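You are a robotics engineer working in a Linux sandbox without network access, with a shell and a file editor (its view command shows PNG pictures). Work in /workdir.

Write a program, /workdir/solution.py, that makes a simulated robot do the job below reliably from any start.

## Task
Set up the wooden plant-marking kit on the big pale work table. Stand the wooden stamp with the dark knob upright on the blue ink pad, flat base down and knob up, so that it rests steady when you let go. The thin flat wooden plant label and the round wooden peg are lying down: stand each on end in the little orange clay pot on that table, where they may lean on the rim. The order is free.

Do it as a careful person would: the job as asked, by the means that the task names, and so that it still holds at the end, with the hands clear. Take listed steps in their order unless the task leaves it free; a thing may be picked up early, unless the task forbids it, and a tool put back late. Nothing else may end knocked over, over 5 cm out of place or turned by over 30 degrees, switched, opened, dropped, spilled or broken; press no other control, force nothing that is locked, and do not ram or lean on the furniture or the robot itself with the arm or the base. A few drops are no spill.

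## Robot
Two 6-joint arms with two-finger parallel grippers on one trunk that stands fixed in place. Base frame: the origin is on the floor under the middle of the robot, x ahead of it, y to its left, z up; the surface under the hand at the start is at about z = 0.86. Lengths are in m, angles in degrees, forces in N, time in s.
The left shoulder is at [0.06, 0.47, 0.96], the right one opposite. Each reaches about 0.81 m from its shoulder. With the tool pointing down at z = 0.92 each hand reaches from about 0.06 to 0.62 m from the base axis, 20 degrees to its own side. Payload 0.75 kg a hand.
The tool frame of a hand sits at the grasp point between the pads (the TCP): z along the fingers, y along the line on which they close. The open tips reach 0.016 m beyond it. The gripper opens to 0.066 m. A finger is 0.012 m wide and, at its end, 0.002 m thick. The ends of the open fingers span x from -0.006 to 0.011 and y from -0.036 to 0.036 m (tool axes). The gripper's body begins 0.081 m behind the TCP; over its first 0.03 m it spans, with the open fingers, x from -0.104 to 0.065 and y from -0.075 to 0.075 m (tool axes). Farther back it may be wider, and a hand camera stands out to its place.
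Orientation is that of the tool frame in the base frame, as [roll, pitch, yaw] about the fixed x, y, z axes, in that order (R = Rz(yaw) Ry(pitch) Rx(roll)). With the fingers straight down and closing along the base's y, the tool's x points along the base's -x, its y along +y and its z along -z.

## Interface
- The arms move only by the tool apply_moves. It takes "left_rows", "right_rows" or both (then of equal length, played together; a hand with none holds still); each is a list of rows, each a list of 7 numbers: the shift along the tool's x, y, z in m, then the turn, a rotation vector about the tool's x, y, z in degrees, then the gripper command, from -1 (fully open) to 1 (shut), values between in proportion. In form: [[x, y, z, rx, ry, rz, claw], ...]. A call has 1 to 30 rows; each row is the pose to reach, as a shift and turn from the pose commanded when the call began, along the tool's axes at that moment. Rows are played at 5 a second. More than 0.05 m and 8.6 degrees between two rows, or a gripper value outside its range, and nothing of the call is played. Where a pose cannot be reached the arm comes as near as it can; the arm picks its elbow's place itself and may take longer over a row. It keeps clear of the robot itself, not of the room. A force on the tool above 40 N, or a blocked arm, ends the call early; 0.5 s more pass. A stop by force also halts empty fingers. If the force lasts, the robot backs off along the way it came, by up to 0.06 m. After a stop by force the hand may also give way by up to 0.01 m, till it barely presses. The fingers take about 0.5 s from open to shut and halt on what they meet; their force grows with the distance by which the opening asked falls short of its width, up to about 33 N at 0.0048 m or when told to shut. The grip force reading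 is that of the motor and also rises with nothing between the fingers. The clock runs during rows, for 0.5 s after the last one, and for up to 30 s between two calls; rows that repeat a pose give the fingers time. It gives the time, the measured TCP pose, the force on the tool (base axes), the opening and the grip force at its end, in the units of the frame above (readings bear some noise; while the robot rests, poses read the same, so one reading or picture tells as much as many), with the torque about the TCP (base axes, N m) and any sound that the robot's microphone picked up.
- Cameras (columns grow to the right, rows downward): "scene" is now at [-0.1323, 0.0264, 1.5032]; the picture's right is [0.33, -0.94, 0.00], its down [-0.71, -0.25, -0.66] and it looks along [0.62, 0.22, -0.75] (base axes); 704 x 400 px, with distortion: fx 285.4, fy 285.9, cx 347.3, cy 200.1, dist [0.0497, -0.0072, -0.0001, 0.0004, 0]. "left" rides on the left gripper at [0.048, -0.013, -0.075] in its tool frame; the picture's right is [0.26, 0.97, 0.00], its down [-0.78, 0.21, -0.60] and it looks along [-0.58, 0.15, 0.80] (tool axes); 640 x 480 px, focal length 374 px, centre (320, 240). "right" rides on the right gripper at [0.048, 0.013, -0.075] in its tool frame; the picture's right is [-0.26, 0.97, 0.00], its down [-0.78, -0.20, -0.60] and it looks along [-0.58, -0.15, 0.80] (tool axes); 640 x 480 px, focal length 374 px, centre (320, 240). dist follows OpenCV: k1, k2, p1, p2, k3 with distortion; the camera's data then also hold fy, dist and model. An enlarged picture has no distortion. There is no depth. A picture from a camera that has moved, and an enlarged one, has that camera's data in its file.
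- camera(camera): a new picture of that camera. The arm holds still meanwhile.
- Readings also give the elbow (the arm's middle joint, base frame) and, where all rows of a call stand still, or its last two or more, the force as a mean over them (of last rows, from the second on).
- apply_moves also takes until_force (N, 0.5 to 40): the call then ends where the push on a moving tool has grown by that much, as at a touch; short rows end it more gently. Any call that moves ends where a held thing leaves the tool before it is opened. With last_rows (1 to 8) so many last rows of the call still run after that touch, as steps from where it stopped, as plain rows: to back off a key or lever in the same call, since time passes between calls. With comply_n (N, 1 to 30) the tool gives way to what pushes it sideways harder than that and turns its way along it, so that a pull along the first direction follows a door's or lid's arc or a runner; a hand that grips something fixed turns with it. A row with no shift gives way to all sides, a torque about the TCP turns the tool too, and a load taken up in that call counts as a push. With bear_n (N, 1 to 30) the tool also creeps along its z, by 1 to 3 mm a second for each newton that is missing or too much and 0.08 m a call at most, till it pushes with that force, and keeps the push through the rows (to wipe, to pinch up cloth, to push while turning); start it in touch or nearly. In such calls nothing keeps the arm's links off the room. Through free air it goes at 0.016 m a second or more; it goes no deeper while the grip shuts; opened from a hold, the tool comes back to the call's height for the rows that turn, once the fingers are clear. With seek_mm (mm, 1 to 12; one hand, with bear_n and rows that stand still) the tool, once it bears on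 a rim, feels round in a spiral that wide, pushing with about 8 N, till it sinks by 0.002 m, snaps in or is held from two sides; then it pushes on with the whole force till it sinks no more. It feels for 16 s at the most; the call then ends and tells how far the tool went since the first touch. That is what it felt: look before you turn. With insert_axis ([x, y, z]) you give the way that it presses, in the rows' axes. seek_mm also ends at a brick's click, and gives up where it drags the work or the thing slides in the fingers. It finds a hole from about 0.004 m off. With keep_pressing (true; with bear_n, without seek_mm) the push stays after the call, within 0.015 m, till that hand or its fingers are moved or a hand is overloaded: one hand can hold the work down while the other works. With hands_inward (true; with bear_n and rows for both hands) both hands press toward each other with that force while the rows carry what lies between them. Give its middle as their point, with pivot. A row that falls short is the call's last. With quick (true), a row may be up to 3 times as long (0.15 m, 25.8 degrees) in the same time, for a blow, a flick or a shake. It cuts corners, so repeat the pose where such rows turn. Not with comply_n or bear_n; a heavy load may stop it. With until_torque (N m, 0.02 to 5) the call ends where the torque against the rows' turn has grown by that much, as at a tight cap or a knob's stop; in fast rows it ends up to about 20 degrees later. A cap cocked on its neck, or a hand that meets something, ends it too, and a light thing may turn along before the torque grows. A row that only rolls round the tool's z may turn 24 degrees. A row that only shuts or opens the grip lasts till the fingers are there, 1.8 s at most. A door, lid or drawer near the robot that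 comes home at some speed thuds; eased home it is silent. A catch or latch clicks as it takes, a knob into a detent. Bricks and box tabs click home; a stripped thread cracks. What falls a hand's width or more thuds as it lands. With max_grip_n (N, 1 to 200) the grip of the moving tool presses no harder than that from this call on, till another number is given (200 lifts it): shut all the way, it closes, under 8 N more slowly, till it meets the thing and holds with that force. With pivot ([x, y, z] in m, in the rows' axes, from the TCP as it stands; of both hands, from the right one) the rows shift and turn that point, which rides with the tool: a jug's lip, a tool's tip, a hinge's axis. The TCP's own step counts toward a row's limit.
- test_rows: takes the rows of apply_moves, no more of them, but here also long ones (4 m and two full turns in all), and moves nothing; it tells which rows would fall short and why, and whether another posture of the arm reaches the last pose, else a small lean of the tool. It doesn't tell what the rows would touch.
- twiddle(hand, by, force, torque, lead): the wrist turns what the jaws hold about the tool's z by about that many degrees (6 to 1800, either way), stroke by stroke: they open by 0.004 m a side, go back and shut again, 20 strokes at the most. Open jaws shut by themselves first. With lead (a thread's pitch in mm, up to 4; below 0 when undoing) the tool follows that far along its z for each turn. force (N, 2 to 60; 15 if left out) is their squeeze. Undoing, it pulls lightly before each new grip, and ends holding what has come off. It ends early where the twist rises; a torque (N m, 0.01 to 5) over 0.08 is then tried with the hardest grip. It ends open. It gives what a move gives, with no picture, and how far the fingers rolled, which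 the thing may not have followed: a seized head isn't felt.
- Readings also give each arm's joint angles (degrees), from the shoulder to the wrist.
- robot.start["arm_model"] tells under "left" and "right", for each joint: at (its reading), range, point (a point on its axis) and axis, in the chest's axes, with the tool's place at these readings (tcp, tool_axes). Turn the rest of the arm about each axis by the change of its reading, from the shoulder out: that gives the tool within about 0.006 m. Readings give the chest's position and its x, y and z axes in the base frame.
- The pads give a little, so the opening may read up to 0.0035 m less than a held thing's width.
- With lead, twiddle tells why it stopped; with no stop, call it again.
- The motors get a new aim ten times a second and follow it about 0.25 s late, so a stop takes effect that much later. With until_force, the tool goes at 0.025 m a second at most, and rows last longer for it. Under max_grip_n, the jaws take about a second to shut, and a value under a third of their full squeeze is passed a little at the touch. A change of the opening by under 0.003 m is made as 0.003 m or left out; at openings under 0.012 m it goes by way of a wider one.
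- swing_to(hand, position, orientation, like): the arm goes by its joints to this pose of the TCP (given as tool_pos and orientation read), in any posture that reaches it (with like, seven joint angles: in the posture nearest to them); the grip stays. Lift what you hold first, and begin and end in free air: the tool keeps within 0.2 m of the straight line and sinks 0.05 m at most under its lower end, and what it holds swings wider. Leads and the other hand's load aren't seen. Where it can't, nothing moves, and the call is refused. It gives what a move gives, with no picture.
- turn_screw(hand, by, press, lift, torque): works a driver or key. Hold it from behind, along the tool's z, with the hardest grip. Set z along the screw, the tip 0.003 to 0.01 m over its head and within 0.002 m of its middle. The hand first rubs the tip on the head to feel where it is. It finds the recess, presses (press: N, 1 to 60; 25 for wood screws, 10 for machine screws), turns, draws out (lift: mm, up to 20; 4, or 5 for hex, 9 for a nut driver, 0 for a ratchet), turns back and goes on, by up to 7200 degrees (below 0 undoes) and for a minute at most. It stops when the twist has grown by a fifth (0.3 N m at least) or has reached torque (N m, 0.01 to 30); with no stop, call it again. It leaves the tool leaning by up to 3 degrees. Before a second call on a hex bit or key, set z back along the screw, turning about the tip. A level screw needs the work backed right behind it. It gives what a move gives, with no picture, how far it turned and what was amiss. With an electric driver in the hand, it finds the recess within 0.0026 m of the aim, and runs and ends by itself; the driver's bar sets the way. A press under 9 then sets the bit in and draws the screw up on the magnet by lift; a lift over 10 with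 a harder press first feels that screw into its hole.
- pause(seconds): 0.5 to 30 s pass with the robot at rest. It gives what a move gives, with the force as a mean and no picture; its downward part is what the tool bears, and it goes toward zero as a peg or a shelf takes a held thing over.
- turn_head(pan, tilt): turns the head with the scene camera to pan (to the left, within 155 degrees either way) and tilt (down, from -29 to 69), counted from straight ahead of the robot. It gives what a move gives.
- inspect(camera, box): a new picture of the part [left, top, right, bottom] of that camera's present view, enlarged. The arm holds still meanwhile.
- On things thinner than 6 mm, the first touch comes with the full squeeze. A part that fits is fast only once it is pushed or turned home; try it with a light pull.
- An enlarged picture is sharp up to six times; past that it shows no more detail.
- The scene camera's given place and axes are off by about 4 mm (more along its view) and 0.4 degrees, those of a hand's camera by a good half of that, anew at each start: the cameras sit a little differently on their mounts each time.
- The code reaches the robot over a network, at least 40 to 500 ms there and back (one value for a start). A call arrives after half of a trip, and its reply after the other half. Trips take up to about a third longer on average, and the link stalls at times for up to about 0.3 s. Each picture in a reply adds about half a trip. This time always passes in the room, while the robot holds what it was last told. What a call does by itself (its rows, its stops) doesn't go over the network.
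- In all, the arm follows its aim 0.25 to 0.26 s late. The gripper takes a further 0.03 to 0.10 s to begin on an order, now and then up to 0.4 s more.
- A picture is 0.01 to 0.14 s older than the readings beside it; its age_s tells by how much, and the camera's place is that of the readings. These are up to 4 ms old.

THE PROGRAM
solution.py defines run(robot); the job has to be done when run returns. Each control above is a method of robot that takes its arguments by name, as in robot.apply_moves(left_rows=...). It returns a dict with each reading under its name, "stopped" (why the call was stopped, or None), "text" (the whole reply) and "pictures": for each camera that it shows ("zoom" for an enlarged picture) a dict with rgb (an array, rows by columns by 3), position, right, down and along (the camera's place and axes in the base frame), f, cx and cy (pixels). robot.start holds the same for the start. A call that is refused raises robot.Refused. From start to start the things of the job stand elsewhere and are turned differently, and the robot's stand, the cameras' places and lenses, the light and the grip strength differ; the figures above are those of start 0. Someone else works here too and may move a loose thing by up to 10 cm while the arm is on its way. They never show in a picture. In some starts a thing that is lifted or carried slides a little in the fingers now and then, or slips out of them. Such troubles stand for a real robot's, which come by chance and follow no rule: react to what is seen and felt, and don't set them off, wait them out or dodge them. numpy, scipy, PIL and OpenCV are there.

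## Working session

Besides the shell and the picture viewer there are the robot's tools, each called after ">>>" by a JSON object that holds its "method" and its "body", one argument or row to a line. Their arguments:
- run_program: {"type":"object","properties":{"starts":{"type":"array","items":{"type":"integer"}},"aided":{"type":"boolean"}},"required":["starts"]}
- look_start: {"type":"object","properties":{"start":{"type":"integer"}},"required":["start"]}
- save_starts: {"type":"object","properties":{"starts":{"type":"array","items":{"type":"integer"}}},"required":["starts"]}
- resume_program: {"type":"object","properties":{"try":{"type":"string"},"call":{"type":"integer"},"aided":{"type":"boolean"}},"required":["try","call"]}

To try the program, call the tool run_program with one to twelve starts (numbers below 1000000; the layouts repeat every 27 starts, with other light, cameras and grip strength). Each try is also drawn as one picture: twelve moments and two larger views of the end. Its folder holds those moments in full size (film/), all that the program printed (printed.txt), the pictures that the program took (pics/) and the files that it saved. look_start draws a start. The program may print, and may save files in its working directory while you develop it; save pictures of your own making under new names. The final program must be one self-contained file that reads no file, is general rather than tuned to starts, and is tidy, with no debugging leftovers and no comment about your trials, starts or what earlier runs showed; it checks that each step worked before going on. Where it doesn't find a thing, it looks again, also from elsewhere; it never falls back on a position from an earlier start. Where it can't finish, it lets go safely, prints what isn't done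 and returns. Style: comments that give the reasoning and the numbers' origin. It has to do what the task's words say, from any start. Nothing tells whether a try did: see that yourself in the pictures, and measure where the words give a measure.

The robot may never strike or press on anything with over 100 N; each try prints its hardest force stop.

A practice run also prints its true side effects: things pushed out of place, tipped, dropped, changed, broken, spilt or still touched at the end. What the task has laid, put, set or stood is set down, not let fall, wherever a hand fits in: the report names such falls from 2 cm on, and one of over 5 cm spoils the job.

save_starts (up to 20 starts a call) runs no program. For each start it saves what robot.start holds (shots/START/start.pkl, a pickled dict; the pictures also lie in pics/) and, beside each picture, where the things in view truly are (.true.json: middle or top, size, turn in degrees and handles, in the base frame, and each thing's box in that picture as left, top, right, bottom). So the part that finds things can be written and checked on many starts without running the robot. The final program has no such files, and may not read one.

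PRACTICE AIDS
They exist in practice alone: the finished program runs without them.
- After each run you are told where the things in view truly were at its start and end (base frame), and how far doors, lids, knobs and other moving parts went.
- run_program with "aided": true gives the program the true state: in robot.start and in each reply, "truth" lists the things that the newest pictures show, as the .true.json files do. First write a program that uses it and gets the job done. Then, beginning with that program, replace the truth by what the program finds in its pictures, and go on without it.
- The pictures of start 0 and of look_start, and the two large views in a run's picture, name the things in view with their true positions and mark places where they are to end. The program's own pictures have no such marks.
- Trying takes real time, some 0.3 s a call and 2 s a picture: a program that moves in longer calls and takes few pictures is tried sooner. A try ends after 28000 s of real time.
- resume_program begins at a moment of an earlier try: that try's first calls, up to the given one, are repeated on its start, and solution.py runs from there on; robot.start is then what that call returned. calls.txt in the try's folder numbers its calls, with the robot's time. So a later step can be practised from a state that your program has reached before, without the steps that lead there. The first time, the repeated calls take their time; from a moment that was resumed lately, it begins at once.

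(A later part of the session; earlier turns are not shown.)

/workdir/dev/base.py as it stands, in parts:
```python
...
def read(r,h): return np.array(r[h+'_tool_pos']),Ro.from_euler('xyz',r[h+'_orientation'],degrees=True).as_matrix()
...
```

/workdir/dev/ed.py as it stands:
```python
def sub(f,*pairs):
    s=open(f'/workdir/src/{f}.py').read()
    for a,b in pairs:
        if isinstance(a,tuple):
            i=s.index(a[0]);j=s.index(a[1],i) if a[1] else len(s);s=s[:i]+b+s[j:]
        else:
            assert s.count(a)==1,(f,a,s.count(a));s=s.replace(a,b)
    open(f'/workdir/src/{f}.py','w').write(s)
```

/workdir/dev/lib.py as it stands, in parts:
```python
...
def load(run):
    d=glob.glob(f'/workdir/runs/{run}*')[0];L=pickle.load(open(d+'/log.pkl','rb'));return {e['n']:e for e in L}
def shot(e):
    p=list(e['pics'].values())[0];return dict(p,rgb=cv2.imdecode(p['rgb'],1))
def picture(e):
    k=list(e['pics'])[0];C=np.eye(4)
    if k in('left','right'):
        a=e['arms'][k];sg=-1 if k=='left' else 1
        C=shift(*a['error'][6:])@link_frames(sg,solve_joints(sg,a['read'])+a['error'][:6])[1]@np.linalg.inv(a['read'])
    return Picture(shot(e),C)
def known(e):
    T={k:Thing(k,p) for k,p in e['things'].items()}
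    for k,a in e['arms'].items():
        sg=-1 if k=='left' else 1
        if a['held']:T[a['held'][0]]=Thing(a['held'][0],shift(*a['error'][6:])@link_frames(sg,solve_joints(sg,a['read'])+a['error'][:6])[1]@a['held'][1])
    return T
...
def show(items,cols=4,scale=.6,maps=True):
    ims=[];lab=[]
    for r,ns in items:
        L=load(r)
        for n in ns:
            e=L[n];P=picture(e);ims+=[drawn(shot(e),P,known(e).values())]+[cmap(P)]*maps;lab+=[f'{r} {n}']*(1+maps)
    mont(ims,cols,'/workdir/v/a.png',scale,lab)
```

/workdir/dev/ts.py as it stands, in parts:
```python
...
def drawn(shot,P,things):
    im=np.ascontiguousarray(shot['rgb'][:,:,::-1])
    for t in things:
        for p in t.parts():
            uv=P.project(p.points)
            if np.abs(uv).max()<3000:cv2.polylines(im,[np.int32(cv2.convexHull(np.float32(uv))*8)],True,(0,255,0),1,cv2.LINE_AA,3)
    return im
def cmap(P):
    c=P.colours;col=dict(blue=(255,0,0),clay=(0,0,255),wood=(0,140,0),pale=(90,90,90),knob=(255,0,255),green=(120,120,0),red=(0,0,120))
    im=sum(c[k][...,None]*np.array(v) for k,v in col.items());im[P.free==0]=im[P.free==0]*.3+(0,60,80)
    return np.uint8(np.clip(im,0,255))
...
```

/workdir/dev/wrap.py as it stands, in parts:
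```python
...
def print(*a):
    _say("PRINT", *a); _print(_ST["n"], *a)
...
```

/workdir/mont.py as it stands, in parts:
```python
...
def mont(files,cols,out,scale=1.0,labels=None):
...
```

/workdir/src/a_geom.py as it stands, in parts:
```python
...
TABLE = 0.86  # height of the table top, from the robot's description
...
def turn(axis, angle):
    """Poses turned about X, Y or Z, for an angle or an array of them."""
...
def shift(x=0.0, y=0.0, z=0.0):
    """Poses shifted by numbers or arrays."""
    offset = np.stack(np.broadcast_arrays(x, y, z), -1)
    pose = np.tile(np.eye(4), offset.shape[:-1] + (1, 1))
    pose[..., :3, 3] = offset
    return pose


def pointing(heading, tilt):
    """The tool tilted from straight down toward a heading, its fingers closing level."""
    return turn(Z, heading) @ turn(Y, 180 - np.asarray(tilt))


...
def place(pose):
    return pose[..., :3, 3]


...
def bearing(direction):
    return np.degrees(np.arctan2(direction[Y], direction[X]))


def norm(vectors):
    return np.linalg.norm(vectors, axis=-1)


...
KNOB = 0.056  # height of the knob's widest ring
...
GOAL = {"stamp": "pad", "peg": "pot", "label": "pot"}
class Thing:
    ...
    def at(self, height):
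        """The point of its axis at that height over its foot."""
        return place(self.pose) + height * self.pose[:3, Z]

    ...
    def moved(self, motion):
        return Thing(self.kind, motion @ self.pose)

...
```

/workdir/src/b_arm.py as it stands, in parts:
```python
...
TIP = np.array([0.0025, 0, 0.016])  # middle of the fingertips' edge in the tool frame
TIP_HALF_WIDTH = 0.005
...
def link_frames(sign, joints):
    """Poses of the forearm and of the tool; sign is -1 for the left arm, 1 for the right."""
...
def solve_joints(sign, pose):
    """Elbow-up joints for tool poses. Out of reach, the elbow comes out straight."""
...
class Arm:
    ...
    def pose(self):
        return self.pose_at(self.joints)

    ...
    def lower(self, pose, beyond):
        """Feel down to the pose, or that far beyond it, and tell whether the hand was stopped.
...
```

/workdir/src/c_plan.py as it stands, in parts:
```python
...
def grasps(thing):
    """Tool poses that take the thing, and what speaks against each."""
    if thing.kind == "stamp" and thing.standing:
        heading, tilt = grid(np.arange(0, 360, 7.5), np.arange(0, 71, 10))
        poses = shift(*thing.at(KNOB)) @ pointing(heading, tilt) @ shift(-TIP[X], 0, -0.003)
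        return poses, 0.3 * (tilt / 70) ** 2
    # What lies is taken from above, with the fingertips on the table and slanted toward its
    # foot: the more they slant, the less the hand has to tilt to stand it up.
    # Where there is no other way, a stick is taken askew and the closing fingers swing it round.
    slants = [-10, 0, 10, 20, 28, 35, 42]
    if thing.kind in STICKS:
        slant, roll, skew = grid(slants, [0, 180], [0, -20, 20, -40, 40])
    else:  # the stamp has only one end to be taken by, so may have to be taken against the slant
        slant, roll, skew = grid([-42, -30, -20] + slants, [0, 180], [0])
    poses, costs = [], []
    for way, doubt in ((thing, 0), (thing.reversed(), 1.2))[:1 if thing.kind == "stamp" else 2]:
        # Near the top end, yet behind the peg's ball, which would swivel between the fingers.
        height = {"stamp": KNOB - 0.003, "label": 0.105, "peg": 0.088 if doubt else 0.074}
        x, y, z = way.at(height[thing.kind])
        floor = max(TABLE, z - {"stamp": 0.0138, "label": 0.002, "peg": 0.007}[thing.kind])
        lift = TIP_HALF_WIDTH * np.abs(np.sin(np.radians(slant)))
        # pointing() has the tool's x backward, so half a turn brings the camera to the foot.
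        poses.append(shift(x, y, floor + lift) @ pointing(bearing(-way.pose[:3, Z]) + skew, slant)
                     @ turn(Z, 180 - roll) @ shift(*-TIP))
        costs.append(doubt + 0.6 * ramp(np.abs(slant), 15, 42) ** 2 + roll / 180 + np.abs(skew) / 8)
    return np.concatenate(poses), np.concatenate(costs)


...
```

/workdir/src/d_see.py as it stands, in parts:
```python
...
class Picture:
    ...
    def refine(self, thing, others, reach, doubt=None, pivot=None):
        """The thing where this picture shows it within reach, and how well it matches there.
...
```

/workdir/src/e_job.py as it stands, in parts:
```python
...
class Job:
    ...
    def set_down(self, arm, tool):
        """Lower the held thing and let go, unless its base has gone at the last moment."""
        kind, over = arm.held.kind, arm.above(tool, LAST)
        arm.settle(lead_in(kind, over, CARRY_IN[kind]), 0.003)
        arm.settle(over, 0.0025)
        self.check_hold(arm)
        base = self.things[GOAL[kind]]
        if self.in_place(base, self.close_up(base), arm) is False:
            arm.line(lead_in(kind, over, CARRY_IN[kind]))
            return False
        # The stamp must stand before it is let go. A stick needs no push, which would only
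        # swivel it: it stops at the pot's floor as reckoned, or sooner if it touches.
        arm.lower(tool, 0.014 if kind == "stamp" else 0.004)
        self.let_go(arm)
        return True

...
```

>>> {"method": "run_program", "body": {
  "starts": [53,38,44,3,5,9],
  "aided": true
}}

```text
start 53: the program ran to its end; ended at 117 s after 79 calls; force stops 0; side effects: none; picture: runs/018_start53/film.png
truly, at the start (base frame, m): rubber stamp middle [0.3, 0.091, 0.896], turned -180.0 degrees; ink pad middle [0.552, 0.068, 0.867], turned -132.0 degrees; dolly peg middle [0.423, -0.177, 0.867], turned -139.0 degrees; seedling pot middle [0.518, -0.068, 0.894], turned -3.0 degrees; plant label middle [0.349, 0.002, 0.862], turned -22.0 degrees; coffee mill crank middle [0.669, -0.04, 1.051], turned to 0.0 degrees (shut 0.0, open 360.0)
truly, at the end (base frame, m): rubber stamp middle [0.553, 0.067, 0.911], turned -114.0 degrees; ink pad middle [0.552, 0.068, 0.867], turned -132.0 degrees; dolly peg middle [0.423, -0.177, 0.867], turned -139.0 degrees; seedling pot middle [0.518, -0.068, 0.894], turned -3.0 degrees; plant label middle [0.349, 0.002, 0.862], turned -22.0 degrees
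truly, parts that move: coffee mill crank turns from 0 (shut) to 360 (open) degrees: 0 at the start, 0 to 0 on the way, 0 at the end; grain mill crank turns from 0 (shut) to 360 (open) degrees: 0 at the start, 0 to 0 on the way, 0 at the end
32 Trying again: practice drop.
79 Done: the stamp stands on the pad, the peg and the label in the pot.

start 38: the program ran to its end; ended at 124 s after 79 calls; force stops 0; side effects: none; picture: runs/018_start38/film.png
truly, at the start (base frame, m): rubber stamp middle [0.382, 0.027, 0.896], turned 114.0 degrees; ink pad middle [0.517, 0.123, 0.867], turned 167.0 degrees; dolly peg middle [0.253, -0.299, 0.867], turned 176.0 degrees; seedling pot middle [0.334, -0.199, 0.894], turned 20.0 degrees; plant label middle [0.339, -0.084, 0.862], turned -69.0 degrees; coffee mill crank middle [0.619, -0.04, 1.051], turned to 0.0 degrees (shut 0.0, open 360.0); citrus press ram middle [0.65, -0.4, 1.122], slid to 0.0 (shut 0.0, open 0.075); drinking glass middle [0.65, -0.4, 0.91], turned -71.0 degrees
truly, at the end (base frame, m): rubber stamp middle [0.523, 0.122, 0.911], turned -180.0 degrees; ink pad middle [0.517, 0.123, 0.867], turned 167.0 degrees; dolly peg middle [0.253, -0.299, 0.867], turned 176.0 degrees; seedling pot middle [0.334, -0.199, 0.894], turned 20.0 degrees; plant label middle [0.339, -0.084, 0.862], turned -69.0 degrees; nutcracker ram middle [0.65, -0.62, 1.05], slid to 0.0 (shut 0.0, open 0.06); grain mill crank middle [0.597, 0.357, 0.965], turned to 0.0 degrees (shut 0.0, open 360.0); citrus press ram middle [0.65, -0.4, 1.122], slid to 0.0 (shut 0.0, open 0.075)
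truly, parts that move: coffee mill crank turns from 0 (shut) to 360 (open) degrees: 0 at the start, 0 to 0 on the way, 0 at the end; citrus press ram slides from 0 (shut) to 75 (open) mm: 0 at the start, 0 to 0 on the way, 0 at the end; grain mill crank turns from 0 (shut) to 360 (open) degrees: 0 at the start, 0 to 0 on the way, 0 at the end; nutcracker ram slides from 0 (shut) to 60 (open) mm: 0 at the start, 0 to 0 on the way, 0 at the end
31 Trying again: practice drop.
79 Done: the stamp stands on the pad, the peg and the label in the pot.

start 44: the program ran to its end; ended at 137 s after 96 calls; force stops 0; side effects: none; picture: runs/018_start44/film.png
truly, at the start (base frame, m): rubber stamp middle [0.423, 0.107, 0.896], turned -19.0 degrees; ink pad middle [0.517, 0.082, 0.867], turned 55.0 degrees; dolly peg middle [0.493, -0.228, 0.867], turned -177.0 degrees; seedling pot middle [0.5, -0.063, 0.894], turned 87.0 degrees; plant label middle [0.418, -0.047, 0.862], turned -13.0 degrees; coffee mill crank middle [0.619, 0.06, 1.051], turned to 0.0 degrees (shut 0.0, open 360.0); citrus press ram middle [0.65, -0.3, 1.122], slid to 0.0 (shut 0.0, open 0.075); drinking glass middle [0.65, -0.3, 0.91], turned -71.0 degrees
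truly, at the end (base frame, m): rubber stamp middle [0.526, 0.078, 0.911], turned -175.0 degrees; ink pad middle [0.517, 0.082, 0.867], turned 55.0 degrees; dolly peg middle [0.493, -0.228, 0.867], turned -177.0 degrees; seedling pot middle [0.5, -0.063, 0.894], turned 87.0 degrees; plant label middle [0.418, -0.047, 0.862], turned -13.0 degrees; grain mill crank middle [0.597, 0.457, 0.965], turned to 0.0 degrees (shut 0.0, open 360.0); nutcracker ram middle [0.65, -0.52, 1.05], slid to 0.0 (shut 0.0, open 0.06)
truly, parts that move: coffee mill crank turns from 0 (shut) to 360 (open) degrees: 0 at the start, 0 to 0 on the way, 0 at the end; citrus press ram slides from 0 (shut) to 75 (open) mm: 0 at the start, 0 to 0 on the way, 0 at the end; grain mill crank turns from 0 (shut) to 360 (open) degrees: 0 at the start, 0 to 0 on the way, 0 at the end; nutcracker ram slides from 0 (shut) to 60 (open) mm: 0 at the start, 0 to 0 on the way, 0 at the end
28 Trying again: practice drop.
96 Done: the stamp stands on the pad, the peg and the label in the pot.

start 3: the program ran to its end; ended at 116 s after 77 calls; force stops 0; side effects: none; picture: runs/018_start3/film.png
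truly, at the start (base frame, m): rubber stamp middle [0.401, 0.294, 0.896], turned -23.0 degrees; ink pad middle [0.512, 0.231, 0.867], turned 166.0 degrees; dolly peg middle [0.335, -0.014, 0.867], turned -136.0 degrees; seedling pot middle [0.346, 0.169, 0.894], turned -84.0 degrees; plant label middle [0.245, 0.132, 0.862], turned -122.0 degrees; grain mill crank middle [0.597, 0.357, 0.965], turned to 0.0 degrees (shut 0.0, open 360.0); citrus press ram middle [0.65, -0.4, 1.122], slid to 0.0 (shut 0.0, open 0.075); nutcracker ram middle [0.65, -0.62, 1.05], slid to 0.0 (shut 0.0, open 0.06); drinking glass middle [0.65, -0.4, 0.91], turned -71.0 degrees
truly, at the end (base frame, m): rubber stamp middle [0.517, 0.229, 0.911], turned 16.0 degrees; ink pad middle [0.512, 0.231, 0.867], turned 166.0 degrees; dolly peg middle [0.335, -0.014, 0.867], turned -136.0 degrees; seedling pot middle [0.346, 0.169, 0.894], turned -84.0 degrees; plant label middle [0.245, 0.132, 0.862], turned -122.0 degrees; nutcracker ram middle [0.65, -0.62, 1.05], slid to 0.0 (shut 0.0, open 0.06); citrus press ram middle [0.65, -0.4, 1.122], slid to 0.0 (shut 0.0, open 0.075)
truly, parts that move: grain mill crank turns from 0 (shut) to 360 (open) degrees: 0 at the start, 0 to 0 on the way, 0 at the end; citrus press ram slides from 0 (shut) to 75 (open) mm: 0 at the start, 0 to 0 on the way, 0 at the end; nutcracker ram slides from 0 (shut) to 60 (open) mm: 0 at the start, 0 to 0 on the way, 0 at the end; coffee mill crank turns from 0 (shut) to 360 (open) degrees: 0 at the start, 0 to 0 on the way, 0 at the end
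27 Trying again: practice drop.
77 Done: the stamp stands on the pad, the peg and the label in the pot.

start 5: the program ran to its end; ended at 93 s after 71 calls; force stops 0; side effects: none; picture: runs/018_start5/film.png
truly, at the start (base frame, m): rubber stamp middle [0.377, 0.356, 0.896], turned 98.0 degrees; ink pad middle [0.424, 0.231, 0.867], turned -164.0 degrees; dolly peg middle [0.301, 0.098, 0.867], turned -27.0 degrees; seedling pot middle [0.486, 0.074, 0.894], turned -55.0 degrees; plant label middle [0.245, 0.258, 0.862], turned 164.0 degrees; grain mill crank middle [0.597, 0.357, 0.965], turned to 0.0 degrees (shut 0.0, open 360.0); citrus press ram middle [0.65, -0.4, 1.122], slid to 0.0 (shut 0.0, open 0.075); nutcracker ram middle [0.65, -0.62, 1.05], slid to 0.0 (shut 0.0, open 0.06); citrus press lever middle [0.716, -0.436, 1.294], turned to 0.0 degrees (shut 0.0, open 110.0); drinking glass middle [0.65, -0.4, 0.91], turned -71.0 degrees
truly, at the end (base frame, m): rubber stamp middle [0.43, 0.231, 0.911], turned -179.0 degrees; ink pad middle [0.424, 0.231, 0.867], turned -165.0 degrees; dolly peg middle [0.301, 0.098, 0.867], turned -27.0 degrees; seedling pot middle [0.486, 0.074, 0.894], turned -55.0 degrees; plant label middle [0.245, 0.258, 0.862], turned 164.0 degrees; nutcracker ram middle [0.65, -0.62, 1.05], slid to 0.0 (shut 0.0, open 0.06); citrus press ram middle [0.65, -0.4, 1.122], slid to 0.0 (shut 0.0, open 0.075); grain mill crank middle [0.597, 0.357, 0.965], turned to 0.0 degrees (shut 0.0, open 360.0)
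truly, parts that move: grain mill crank turns from 0 (shut) to 360 (open) degrees: 0 at the start, 0 to 0 on the way, 0 at the end; citrus press ram slides from 0 (shut) to 75 (open) mm: 0 at the start, 0 to 0 on the way, 0 at the end; nutcracker ram slides from 0 (shut) to 60 (open) mm: 0 at the start, 0 to 0 on the way, 0 at the end; citrus press lever turns from 0 (shut) to 110 (open) degrees: 0 at the start, 0 to 0 on the way, 0 at the end; coffee mill crank turns from 0 (shut) to 360 (open) degrees: 0 at the start, 0 to 0 on the way, 0 at the end
27 Trying again: practice drop.
71 Done: the stamp stands on the pad, the peg and the label in the pot.

start 9: the program ran to its end; ended at 307 s after 198 calls; force stops 0; side effects: none; picture: runs/018_start9/film.png
truly, at the start (base frame, m): rubber stamp middle [0.336, 0.099, 0.896], turned -135.0 degrees; ink pad middle [0.327, 0.318, 0.867], turned -170.0 degrees; dolly peg middle [0.253, -0.07, 0.867], turned 22.0 degrees; seedling pot middle [0.428, -0.048, 0.894], turned -173.0 degrees; plant label middle [0.337, -0.009, 0.862], turned -173.0 degrees; coffee mill crank middle [0.619, 0.06, 1.051], turned to 0.0 degrees (shut 0.0, open 360.0); grain mill crank middle [0.597, 0.457, 0.965], turned to 0.0 degrees (shut 0.0, open 360.0); citrus press ram middle [0.65, -0.3, 1.122], slid to 0.0 (shut 0.0, open 0.075)
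truly, at the end (base frame, m): rubber stamp middle [0.325, 0.314, 0.911], turned 177.0 degrees; ink pad middle [0.327, 0.318, 0.867], turned -170.0 degrees; dolly peg middle [0.253, -0.07, 0.867], turned 22.0 degrees; seedling pot middle [0.428, -0.048, 0.894], turned -173.0 degrees; plant label middle [0.337, -0.009, 0.862], turned -173.0 degrees; grain mill crank middle [0.597, 0.457, 0.965], turned to 0.0 degrees (shut 0.0, open 360.0); nutcracker ram middle [0.65, -0.52, 1.05], slid to 0.0 (shut 0.0, open 0.06)
truly, parts that move: coffee mill crank turns from 0 (shut) to 360 (open) degrees: 0 at the start, 0 to 0 on the way, 0 at the end; grain mill crank turns from 0 (shut) to 360 (open) degrees: 0 at the start, 0 to 0 on the way, 0 at the end; citrus press ram slides from 0 (shut) to 75 (open) mm: 0 at the start, 0 to 0 on the way, 0 at the end; nutcracker ram slides from 0 (shut) to 60 (open) mm: 0 at the start, 0 to 0 on the way, 0 at the end; nutcracker lever turns from 0 (shut) to 110 (open) degrees: 0 at the start, 0 to 0 on the way, 0 at the end
28 Trying again: practice drop.
51 Trying again: the stamp is not properly in the fingers.
83 Trying again: the stamp is not properly in the fingers.
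98 Trying again: the stamp is not where it was.
126 Trying again: the stamp is not properly in the fingers.
198 Done: the stamp stands on the pad, the peg and the label in the pot.
```

```bash
cd /workdir && python3 dev/sm.py 018; for s in 53 38 44 3 5 9; do grep -h "find stamp\|DETOUR\|free_spot" runs/018_start$s/events.txt | cut -c1-90 | tr '\n' ';' | cut -c1-900; echo; done
```

```text
018_start3 |stamp g23.1 <27 practice drop.> |stamp loT2.8 g25.2 c1.7 mh-1,-2,-2,-0,-2,1 loT-1.3 <77 Done: the stamp stands on the pad,>
018_start5 |stamp g22.3 <27 practice drop.> |stamp loT3.8 g25.2 c1.0 mh0,-1,-1,1,2,-2 loT0.4 <71 Done: the stamp stands on the pad,>
018_start9 |stamp g22.5 <28 practice drop.> |stamp loT-0.1 g12.3 <51 the stamp is not properly in the f> |stamp loT0.4 g11.8 <83 the stamp is not properly in the f> |stamp BFalse <98 the stamp is not where it was.> |stamp loT1.1 g20.2 <126 the stamp is not properly in the f> loT5.3 |stamp loT-0.3 g25.5 c1.0 mh2,0,-1,-1,2,1 loF-13.9 <198 Done: the stamp stands on the pad,>
018_start38 |stamp g22.7 <31 practice drop.> |stamp loT0.7 g25.9 c2.1 mh-5,2,2,2,1,1 loT3.4 <79 Done: the stamp stands on the pad,>
018_start44 |stamp g23.8 <28 practice drop.> |stamp loT-1. g24.9 c4.8 mhNO mh-19,5,-2,2,-5,0 ASIDE c3.6 mh17,-2,-18,1,19,0 c4.2 mh8,-3,3,0,-3,-0 loT1.5 <96 Done: the stamp stands on the pad,>
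018_start53 |stamp g24.3 <32 practice drop.> |stamp g23.6 c0.4 mh-0,-0,1,-0,-0,-1 loT-2.1 <79 Done: the stamp stands on the pad,>
 12  12.5 find stamp [295.3  85.7 896. ] lean 0; 37  56.1 find stamp [255.5 123.6 896. ] lean 0; 79 114.2 find stamp [548.6  60.7 911. ] lean 0;

 12  10.7 find stamp [370.9  27.  896. ] lean 0; 36  55.6 find stamp [304.9   5.3 872.1] lean 86; 79 121.7 find stamp [509.5 120.2 911. ] lean 0;

 11  10.1 find stamp [422.6 102.4 896. ] lean 0; 33  47.1 find stamp [485.9 145.3 872.1] lean 86; 33  47.1 plan_transfer right stamp cost inf tilt 42 DETOUR; 96 134.9 find stamp [523.7  73.5 911. ] lean 0;

 11   6.2 find stamp [406.8 290.1 896. ] lean 0; 13   6.2 plan_transfer right stamp cost inf tilt 0 DETOUR; 31  44.9 find stamp [431.8 348.1 872.1] lean 86; 31  44.9 plan_transfer right stamp cost inf tilt 42 DETOUR; 77 113.5 find stamp [523.1 227.  911. ] lean 0;

 11   4.8 find stamp [376.6 350.1 896. ] lean 0; 13   4.8 plan_transfer right stamp cost inf tilt 0 DETOUR; 31  37.2 find stamp [325.3 390.7 872.1] lean 86; 31  37.2 plan_transfer right stamp cost inf tilt 42 DETOUR; 71  91.2 find stamp [429.7 226.8 911. ] lean 0;

 12  11.8 find stamp [334.9  99.9 896. ] lean 0; 14  11.8 plan_transfer right stamp cost 8.1 tilt 30 DETOUR; 33  52.8 find stamp [490.6 113.4 872.1] lean 86; 33  52.8 plan_transfer left stamp cost 12.9 tilt 30 DETOUR; 33  52.8 plan_transfer right stamp cost inf tilt 42 DETOUR; 59  94.7 find stamp [494.2 123.6 872.1] lean 86; 59  94.7 plan_transfer left stamp cost 16.8 tilt 30 DETOUR; 59  94.7 plan_transfer right stamp cost inf tilt 42 DETOUR; 91 142.4 find stamp [501.7 123.6 872.1] lean 86; 91 142.4 plan_transfer left stamp cost 20.5 tilt 30 DETOUR; 91 142.4 plan_transfer right stamp cost inf tilt 42 DETOUR;103 167.5 find stamp [584.8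 164.7 872.1] lean 86;103 167.5 plan_transfer left stamp cost 29.4 tilt 42 DETOUR;103 167.5 plan_transfer right stamp cost inf tilt 42 DETOUR;126 198.6 free_spot stamp [408.  120.  873.5] lean 86;146 232.8 find stamp [398.1 113.5 872.1] lean 86;146 232.8 pla
```

```bash
cd /workdir && sed -n '/practice drop/,$p' runs/018_start9/events.txt | cut -c1-175 | grep -v "find p\|find label\|travel\|right stamp cost" | sed -n '1,16p;62,100p'; cat > /tmp/s.py <<'EOF'
exec(open('dev/lib.py').read())
L=load('018_start9');print([(n,e['name']) for n,e in L.items() if e['pics'] and n>30])
EOF
python3 /tmp/s.py
```

```text
 28  45.9 PRINT Trying again: practice drop.
 33  52.8 find stamp [490.6 113.4 872.1] lean 86
 33  52.8 plan_transfer left stamp cost 12.9 tilt 30 DETOUR
 36  64.4 look left stamp ['label', 'pot', 'stamp'] [ 0.1  0.9 -3.2] mm [-0.  -0.  -0.1] deg
 36  64.4 confirm [ 0. -0.  0.]
 38  70.8 grip 0.066 -> 0.0659 0.0 N
 39  70.8 look left stamp ['stamp'] [ 4.1 -1.7 -3.1] mm [-0.2 -0.3 -0.4] deg
 39  70.8 confirm [ 0. -0.  0.]
 40  72.4 settle [499.2 106.3 897.6] miss [-1.7 -2.   0.6] mm [-0.2  0.3 -0.1] deg
 41  72.4 look left stamp ['stamp'] [ 0.9 -0.1 -1.5] mm [-0.  -0.6 -0.5] deg
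 41  72.4 confirm [ 0. -0.  0.]
 42  73.8 settle [500.3 105.3 891.6] miss [ 0.4  1.4 -0.2] mm [0.1 0.1 0. ] deg
 50  81.5 lower True [-0.4  3.4 -0.1] mm [ 0.3 -0.2 -0.1] deg F [-11.7, 9.4, 1.8] steps [-4.7 -2.  -3.3 -1.6 -2.2 -0.2  0.   0.1]
 51  83.2 grip 0.000 -> 0.0123 25.1 N
 51  83.2 PRINT Trying again: the stamp is not properly in the fingers.
 52  84.8 grip 0.046 -> 0.0458 0.0 N
146 232.8 find stamp [398.1 113.5 872.1] lean 86
146 232.8 plan_transfer left stamp cost 0.8 tilt 20 
149 246.0 look left stamp ['label', 'peg', 'pot', 'stamp'] [0.4 1.  2.3] mm [ 0.1  0.  -0.1] deg
149 246.0 confirm [-0. -0.  0.]
151 249.4 grip 0.066 -> 0.0659 0.0 N
152 249.4 look left stamp ['label', 'stamp'] [-0.4 -0.6  1.4] mm [ 0.3  0.1 -0.1] deg
152 249.4 confirm [-0. -0.  0.]
156 254.1 settle [376.5 101.3 895.9] miss [1.  0.8 0. ] mm [0.5 0.1 0.2] deg
157 254.1 look left stamp ['label', 'stamp'] [-0.4  0.2  0.1] mm [0.1 0.2 0. ] deg
157 254.1 confirm [-0. -0.  0.]
158 255.7 settle [377.5  99.7 889.9] miss [-0.4  0.2  0.2] mm [ 0.5  0.2 -0.1] deg
166 263.3 lower True [-0.7  0.5 -0.3] mm [ 0.2 -0.1 -0.4] deg F [-3.3, 6.2, 1.9] steps [-1.3 -3.2 -6.2 -2.7 -0.5 -0.6 -0.1  0.1]
167 265.1 grip 0.000 -> 0.0255 25.2 N
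168 267.1 plan_goal cost 1.0 tilt 66
171 273.5 look left pad ['peg', 'pot'] [-1.9 -1.  -0.5] mm [ 0.3  1.4 -0.3] deg
172 273.5 in_place True pad
172 273.5 measure_hold True tool frame foot [ 2.2  0.2 -1.3] mm [-0.6  1.9  0.7] deg, middle [ 1.7 -0.4 -0.2]
173 275.4 settle [331.3 348.3 960.8] miss [ 0.4  0.5 -0.7] mm [-0.2  0.3  0.2] deg
176 278.8 settle [328.7 321.1 948.4] miss [-0.1 -0.3  1.4] mm [-0.3 -0.2  0.4] deg
177 278.8 in_place True pad
190 291.8 lower False [  3.   -3.3 -13.9] mm [-2.3  5.   0.9] deg F [-11.5, -0.3, 22.0] steps [-2.2 -2.6 -3.2 -2.2 -2.7 -2.1 -2.  -0.2 -2.7 -1.6 -1.3 -0.9 -1.8]
191 293.4 grip 0.046 -> 0.0461 0.2 N
195 304.8 grip 0.066 -> 0.0659 0.0 N
198 304.8 find stamp [325.5 317.1 911. ] lean 0
198 304.8 PRINT Done: the stamp stands on the pad, the peg and the label in the pot.
198 304.8 cpu 30
[(31, 'inspect'), (32, 'inspect'), (33, 'inspect'), (36, 'camera'), (39, 'camera'), (41, 'camera'), (57, 'inspect'), (58, 'inspect'), (59, 'inspect'), (62, 'camera'), (65, 'camera'), (67, 'camera'), (89, 'inspect'), (90, 'inspect'), (91, 'inspect'), (94, 'camera'), (97, 'camera'), (98, 'inspect'), (101, 'inspect'), (102, 'inspect'), (103, 'inspect'), (105, 'camera'), (108, 'camera'), (109, 'inspect'), (112, 'camera'), (144, 'inspect'), (145, 'inspect'), (146, 'inspect'), (149, 'camera'), (152, 'camera'), (157, 'camera'), (171, 'camera'), (172, 'inspect'), (177, 'inspect'), (196, 'inspect'), (197, 'inspect'), (198, 'inspect')]
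```

```bash
cd /workdir && cat > /tmp/s.py <<'EOF'
exec(open('dev/lib.py').read())
show([('018_start9',[33,39,41,67,172,177]),('018_start44',[])],3,0.7,False)
L=load('018_start44');print([(n,e['name']) for n,e in L.items() if e['pics'] and n>40])
EOF
python3 /tmp/s.py
```

```text
[(43, 'camera'), (63, 'camera'), (64, 'inspect'), (68, 'inspect'), (69, 'inspect'), (70, 'inspect'), (72, 'camera'), (73, 'inspect'), (75, 'camera'), (76, 'inspect'), (81, 'inspect'), (94, 'inspect'), (95, 'inspect'), (96, 'inspect')]
```

View /workdir/v/a.png

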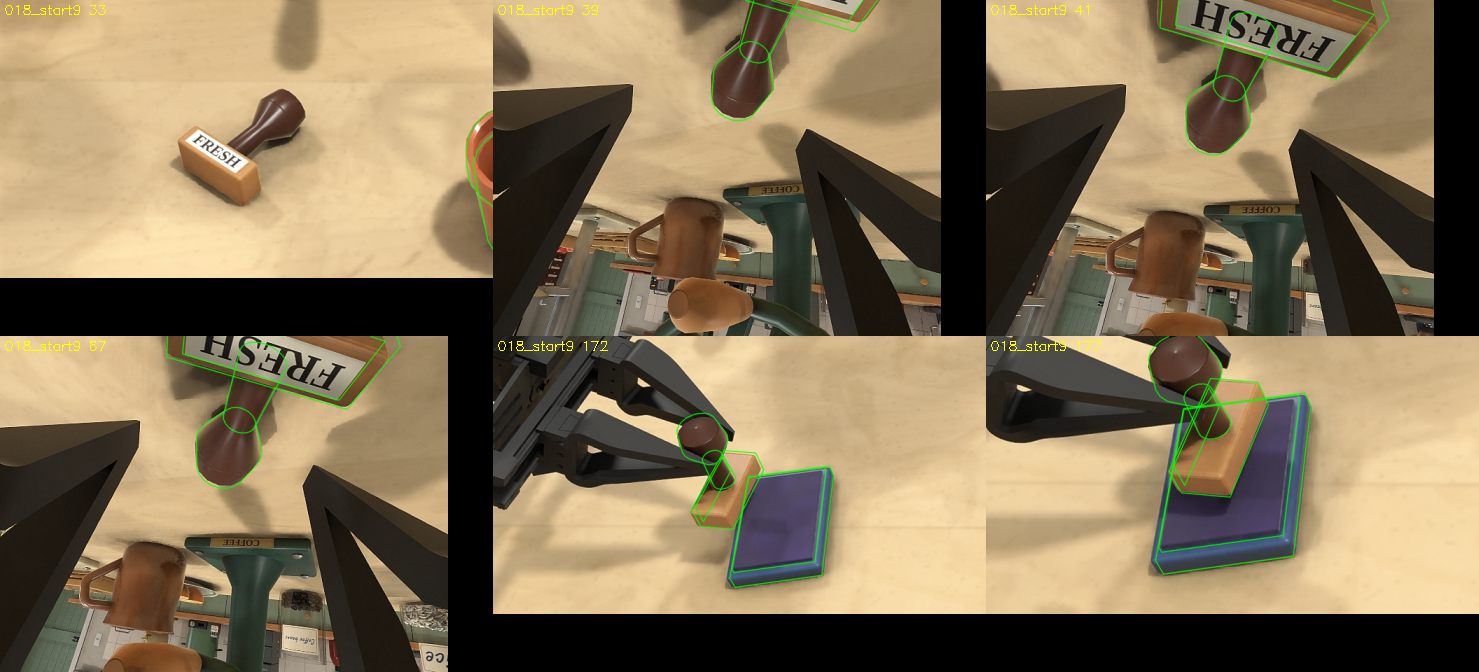

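```bash
cd /workdir && cat > /tmp/e.py <<'EOF'
exec(open('dev/ed.py').read())
sub('c_plan',(('''        height = {"stamp": KNOB - 0.003''','''        costs.append(doubt'''),'''        height = {"stamp": KNOB + 0.001, "label": 0.105, "peg": 0.089 if doubt else 0.076}
        point = way.at(height[thing.kind])
        over = min(point[Z] - TABLE, {"stamp": 0.0138, "label": 0.002, "peg": 0.007}[thing.kind])
        beyond = (over - TIP_HALF_WIDTH * np.abs(np.sin(np.radians(slant)))) / np.cos(np.radians(slant))
        # pointing() has the tool's x backward, so half a turn brings the camera to the foot.
        poses.append(shift(*point) @ pointing(bearing(-way.pose[:3, Z]) + skew, slant)
                     @ turn(Z, 180 - roll) @ shift(z=beyond) @ shift(*-TIP))
'''))
sub('e_job',('''arm.lower(tool, 0.014 if kind == "stamp" else 0.004)''','''arm.lower(tool, 0.008 if kind == "stamp" else 0.004)'''))
EOF
python3 /tmp/e.py; cat > /tmp/s.py <<'EOF'
exec(open('dev/lib.py').read())
show([('018_start44',[43,64,70,73,76,81])],3,0.7,False)
EOF
python3 /tmp/s.py;  sed -n '/practice drop/,$p' runs/018_start44/events.txt | cut -c1-175 | grep -v "find p\|find label\|travel\|right stamp cost" | sed -n '9,40p'
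```

```text
 42  68.5 settle [485.6 170.1 895.9] miss [ 2.1 -0.7  2. ] mm [-0.1  0.1  0.3] deg
 43  68.5 look left stamp ['stamp'] [ 0.2  0.9 -2.4] mm [0.  0.2 0.8] deg
 43  68.5 confirm [-0.  0.  0.]
 47  71.7 settle [487.3 169.2 889.9] miss [0.1 1.4 0.6] mm [0.2 0.1 0.2] deg
 58  80.4 lower True [ 0.8  0.4 -1. ] mm [-0.1  0.3  0.3] deg F [-12.6, 7.0, 3.1] steps [ 0.7 -0.1 -4.8 -0.6 -3.  -4.3 -1.5 -2.1 -0.1 -0.1  0.2]
 59  81.9 grip 0.000 -> 0.0249 27.0 N
 60  83.7 plan_goal cost 4.8 tilt 66
 63  91.5 look left pad [] [0. 0. 0.] mm [0. 0. 0.] deg
 64  91.5 in_place True pad
 64  91.5 measure_hold False tool frame foot [0. 0. 0.] mm [0. 0. 0.] deg, middle [0. 0. 0.]
 70 105.0 measure_hold True tool frame foot [-18.7   5.3  -2. ] mm [ 2.5 -4.7  0.3] deg, middle [-17.3   5.8  -4.7]
 70 105.0 look_from_aside 
 70 105.0 plan_goal cost 3.6 tilt 61
 72 108.4 look left pad ['peg', 'pot'] [ 0.8 -1.8  0.6] mm [0.3 0.  0. ] deg
 73 108.4 in_place True pad
 73 108.4 measure_hold True tool frame foot [ 16.8  -2.3 -17.8] mm [ 0.8 18.8  0.2] deg, middle [12.9 -2.2 -6.7]
 73 108.4 plan_goal cost 4.2 tilt 80
 75 110.8 look left pad ['pot'] [ 1.9  0.6 -0.1] mm [-0.1 -0.7  0.2] deg
 76 110.8 in_place True pad
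 76 110.8 measure_hold True tool frame foot [ 7.9 -2.6  3.3] mm [ 0.  -2.8 -0. ] deg, middle [ 8.3 -2.6  1.6]
 77 111.9 settle [507.6 103.2 952.7] miss [-0.7 -0.5 -0.3] mm [ 0.  -0.2 -0.2] deg
 80 114.6 settle [518.5  75.7 948. ] miss [-1.4 -0.5 -1.3] mm [ 0.3 -0.3  0.1] deg
 81 114.6 in_place True pad
 87 119.6 lower True [-2.2 -0.7  1.5] mm [-0.1 -0.  -0.2] deg F [-5.1, 3.3, 2.4] steps [ 0.7 -4.3 -2.4 -0.9  0.  -0.3]
 88 121.0 grip 0.046 -> 0.0465 0.1 N
 93 134.9 grip 0.066 -> 0.0661 0.1 N
 96 134.9 find stamp [523.7  73.5 911. ] lean 0
 96 134.9 PRINT Done: the stamp stands on the pad, the peg and the label in the pot.
 96 134.9 cpu 16
```

View /workdir/v/a.png

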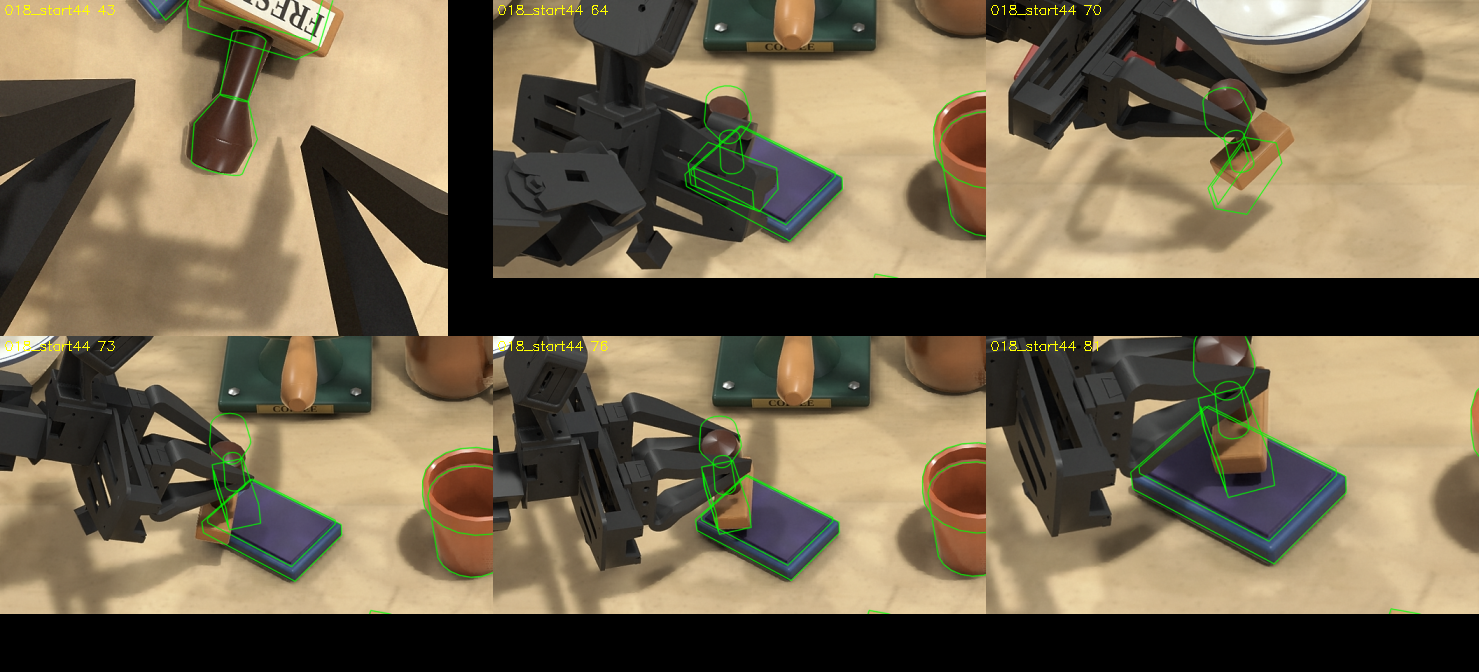

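```bash
cd /workdir && cat > dev/th.py <<'EOF'
# hold measurement on logged pictures: contrast for each swivel
exec(open('dev/lib.py').read())
from multiprocessing import Pool
def tool_of(e,k):
    a=e['arms'][k];sg=-1 if k=='left' else 1
    return shift(*a['error'][6:])@link_frames(sg,solve_joints(sg,a['read'])+a['error'][:6])[1]
def one(d):
    L={e['n']:e for e in pickle.load(open(d+'/log.pkl','rb'))};out=[]
    for l in open(d+'/events.txt'):
        w=l.split()
        if len(w)>2 and w[2]=='measure_hold':
            e=L[int(w[0])];k=[k for k,a in e['arms'].items() if a['held']][0];tool=tool_of(e,k);held=Thing(*e['arms'][k]['held']);P=picture(e)
            oth=[Thing(k,p) for k,p in e['things'].items()]
            axes=np.kron(np.eye(2),tool[:3,:3]);doubt=axes@np.diag([0.025,0.1,0.025,0.005,0.003,0.005])**2@axes.T
            R=[]
            for sw in (0,-15,15,-30,30,-45,45):
                t,m=P.refine(held.moved(tool@turn(Y,sw)),oth,0.025,doubt,place(tool))
                D=np.linalg.inv(tool)@t.pose@np.linalg.inv(held.pose)
                R.append((m.contrast,m.seen,Rotation.from_matrix(D[:3,:3]).as_rotvec(degrees=True)[1],*place(D)*1000))
            out.append((d[5:],e['n'],held.kind,np.array(R)))
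    return out
if __name__=='__main__':
    R=sum(Pool(2).map(one,sorted(glob.glob('runs/01[2-9]*')),1),[]);pickle.dump(R,open('dev/th.pkl','wb'));print(len(R))
    for d,n,k,r in R:
        b=r[:,0].argmax()
        if abs(r[b,2]-r[0,2])>5 or norm(r[0,3:])>8 or r[0,0]<.55:print(d,n,k,r[0].round(2).tolist(),'| best',r[b].round(2).tolist())
    for kk in GOAL:print(kk,np.percentile([r[0,0] for d,n,k,r in R if k==kk],[0,5,25,50]))
EOF
export OMP_NUM_THREADS=1; time python3 dev/th.py
```

```text
155
012_start17 75 peg [0.53, 0.82, 1.35, -0.74, -0.14, 1.02] | best [0.53, 0.84, 2.63, -1.7, -0.21, 1.94]
012_start20 141 label [0.19, 0.11, 0.55, 1.44, -0.77, 0.67] | best [0.23, 0.21, 16.07, -1.92, -5.74, 6.18]
012_start21 28 stamp [0.58, 0.93, -4.11, 3.52, 1.19, -5.39] | best [0.6, 0.96, 10.4, -0.77, 1.99, -1.75]
012_start24 72 peg [0.38, 0.25, -0.0, -0.1, 1.08, 0.91] | best [0.38, 0.25, -0.0, -0.1, 1.08, 0.91]
012_start25 70 peg [0.17, 0.1, 0.89, -0.6, -2.25, -0.98] | best [0.21, 0.17, 14.87, -0.02, 0.16, 0.09]
012_start26 129 label [0.07, 0.0, 0.0, -0.0, -0.0, -0.0] | best [0.21, 0.02, -30.0, 0.0, -0.0, 0.0]
013_start14 130 label [0.4, 0.17, 0.07, -0.01, 0.69, -0.0] | best [0.4, 0.17, 0.07, -0.01, 0.69, -0.0]
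013_start14 141 label [0.29, 0.15, 0.06, -0.0, 0.02, 0.0] | best [0.36, 0.17, 44.36, -0.0, 1.02, 0.11]
013_start14 156 label [0.41, 0.19, 0.32, 0.04, -0.47, -0.12] | best [0.54, 0.24, 43.94, 5.34, 0.31, -1.2]
013_start16 146 label [0.79, 0.46, -0.78, 8.17, 2.0, -0.11] | best [0.79, 0.46, -0.78, 8.17, 2.0, -0.11]
013_start17 73 peg [0.45, 0.82, 0.53, -11.45, -3.48, -3.2] | best [0.52, 0.62, -6.84, -8.2, -3.35, -11.34]
013_start21 30 stamp [0.38, 0.56, 2.83, -2.12, 0.44, -0.32] | best [0.38, 0.56, 2.83, -2.12, 0.44, -0.32]
013_start21 73 peg [0.44, 0.19, 0.41, -0.12, 3.12, -1.11] | best [0.47, 0.31, 13.84, 0.33, 1.8, -0.61]
013_start23 141 label [0.75, 0.28, 1.57, 10.57, 3.25, -2.67] | best [0.75, 0.28, 1.57, 10.57, 3.25, -2.67]
013_start24 69 peg [0.4, 0.26, 0.57, 0.71, 1.31, 0.89] | best [0.42, 0.29, -7.67, 10.39, 0.45, -2.64]
013_start24 133 label [0.45, 0.19, 0.12, -3.38, 3.0, -1.19] | best [0.51, 0.21, -3.32, -3.49, 3.45, -1.35]
013_start3 27 stamp [0.72, 0.61, 2.82, -0.35, 0.24, 0.45] | best [0.72, 0.61, -3.17, 4.01, 0.44, -0.8]
013_start3 66 peg [0.14, 0.02, 0.0, 0.0, -0.0, -0.0] | best [0.15, 0.0, -15.0, 0.0, -0.0, 0.0]
014_start22 32 stamp [0.7, 0.66, -2.06, 9.24, -2.29, 4.49] | best [0.7, 0.66, -2.06, 9.24, -2.29, 4.49]
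014_start22 118 label [0.06, 0.03, -0.0, -0.0, -0.0, -0.0] | best [0.06, 0.03, -0.0, -0.0, -0.0, -0.0]
014_start34 142 label [0.57, 0.37, -0.65, -9.06, -1.06, 7.75] | best [0.65, 0.34, 12.21, -10.28, -1.55, 8.29]
014_start41 91 label [0.66, 0.25, 0.76, 0.41, 0.33, -0.13] | best [0.68, 0.25, -4.37, 6.2, 0.42, -1.05]
014_start48 74 peg [0.55, 0.22, -1.58, -1.28, -0.31, -0.32] | best [0.55, 0.22, -1.58, -1.28, -0.31, -0.32]
014_start48 120 label [0.14, 0.16, -0.0, 0.0, 0.0, -0.0] | best [0.17, 0.0, -15.0, 0.0, 0.0, 0.0]
014_start48 126 label [0.19, 0.93, -0.0, -0.0, 0.0, -0.0] | best [0.81, 0.83, -12.72, 2.04, -0.8, 1.17]
014_start49 32 stamp [0.68, 0.64, -2.78, 7.04, -2.33, 7.01] | best [0.68, 0.64, -2.78, 7.04, -2.33, 7.01]
014_start49 115 label [0.13, 0.08, -0.0, 0.0, -0.0, -0.0] | best [0.14, 0.0, -15.0, 0.0, 0.0, -0.0]
015_start33 28 stamp [0.66, 0.69, 0.07, 1.41, 0.17, -0.45] | best [0.66, 0.67, -9.19, 8.53, 0.26, -4.78]
015_start41 123 label [0.53, 0.22, 0.3, -0.13, 0.32, -0.16] | best [0.54, 0.31, 15.09, -0.01, 1.1, -0.03]
015_start44 155 label [0.19, 0.11, 0.0, 0.0, 0.0, 0.0] | best [0.2, 0.16, 3.44, -5.48, -0.18, 2.37]
015_start51 164 label [0.64, 0.25, -5.21, -1.1, 0.86, 1.17] | best [0.73, 0.28, -10.57, 7.67, 0.89, -0.09]
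015_start52 68 peg [0.59, 0.24, 0.87, -0.56, -1.35, -1.19] | best [0.65, 0.26, -9.19, 9.47, -2.47, -4.53]
015_start53 119 label [0.25, 0.13, -1.24, -0.72, 0.2, 0.11] | best [0.26, 0.23, 13.1, -0.44, -2.13, 0.88]
015_start53 128 label [0.15, 0.1, -1.17, -0.65, -0.13, 0.21] | best [0.22, 0.19, 30.0, 0.0, -0.0, -0.0]
017_start17 125 label [0.17, 0.12, 0.17, 1.02, 0.66, 0.61] | best [0.38, 0.27, 13.95, -19.09, 2.61, 7.94]
017_start38 71 peg [0.14, 0.09, -0.0, 0.0, 0.0, -0.0] | best [0.21, 0.22, -45.0, 0.0, 0.0, -0.0]
017_start44 31 stamp [0.8, 0.64, 1.89, -1.24, 0.27, -0.42] | best [0.81, 0.62, 7.42, -4.63, -0.29, -0.64]
017_start44 123 label [0.77, 0.28, -2.35, -0.25, -0.58, 0.57] | best [0.83, 0.3, -8.51, 8.34, -0.27, -2.43]
018_start44 64 stamp [0.26, 0.2, -1.15, -2.17, 1.32, -0.98] | best [0.43, 0.57, -34.57, 4.83, -1.52, 0.53]
018_start44 70 stamp [0.64, 0.71, -4.73, -16.31, 6.23, -6.57] | best [0.64, 0.71, -4.73, -16.31, 6.23, -6.57]
018_start44 73 stamp [0.49, 0.52, 18.78, 11.05, -2.19, -4.52] | best [0.56, 0.56, 15.74, 19.14, -4.4, -1.15]
018_start44 76 stamp [0.57, 0.58, -2.83, 8.29, -2.58, 0.62] | best [0.57, 0.58, -2.83, 8.29, -2.58, 0.62]
stamp [0.26 0.57 0.68 0.73]
peg [0.14 0.17 0.56 0.81]
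label [0.06 0.14 0.45 0.75]
real	0m12.776s
user	0m23.860s
sys	0m0.979s
```

```bash
cd /workdir && cat > /tmp/s.py <<'EOF'
exec(open('dev/lib.py').read())
L=load('018_start44')
for n in (43,63,64,70,72,73,76,81,96):
    e=L[n];K=known(e);s=K.get('stamp')
    for t in e['rep'].get('truth') or []:
        if 'stamp' in t['name']:print(n,t['centre'],t['yaw'],t.get('tilt'),t.get('foot_top_z'),'| est',s.middle*1000,'%.0f %.0f'%(bearing(s.pose[:3,0]),s.lean))
print(t.keys())
ims=[];lab=[]
for r,ns in(('018_start44',[63,72]),('014_start48',[119,128]),('013_start14',[140]),('017_start38',[70])):
    L=load(r)
    for n in ns:
        while L[n]['name']!='camera':n-=1
        e=L[n];P=picture(e);ims+=[drawn(shot(e),P,known(e).values()),cmap(P)];lab+=[f'{r} {n}']*2
mont(ims,4,'v/a.png',.6,lab)
EOF
python3 /tmp/s.py
```

```text
43 [0.482, 0.15, 0.876] -4.0 95 [0.853, 0.898] | est [485.85 145.34 872.13] 1 86
63 [0.481, 0.102, 0.93] -131.0 13 [0.889, 0.97] | est [486.19  91.7  930.29] -118 1
64 [0.481, 0.101, 0.929] -131.0 14 [0.889, 0.97] | est [486.19  91.7  930.29] -118 1
70 [0.492, 0.292, 0.967] 145.0 13 [0.926, 1.008] | est [484.07 290.24 958.61] 167 1
72 [0.503, 0.112, 0.924] 176.0 15 [0.883, 0.965] | est [507.22 100.9  937.69] -163 1
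73 [0.503, 0.112, 0.924] 176.0 15 [0.883, 0.965] | est [507.99  99.17 938.28] -163 0
76 [0.511, 0.106, 0.925] -180.0 15 [0.883, 0.967] | est [509.52 102.93 930.14] -163 1
81 [0.521, 0.082, 0.924] -179.0 16 [0.882, 0.966] | est [517.86  78.32 919.7 ] -162 4
96 [0.526, 0.078, 0.911] -175.0 0 [0.875, 0.947] | est [516.31  78.32 912.42] -163 3
dict_keys(['name', 'centre', 'moves', 'axis', 'now', 'shut_open'])
```

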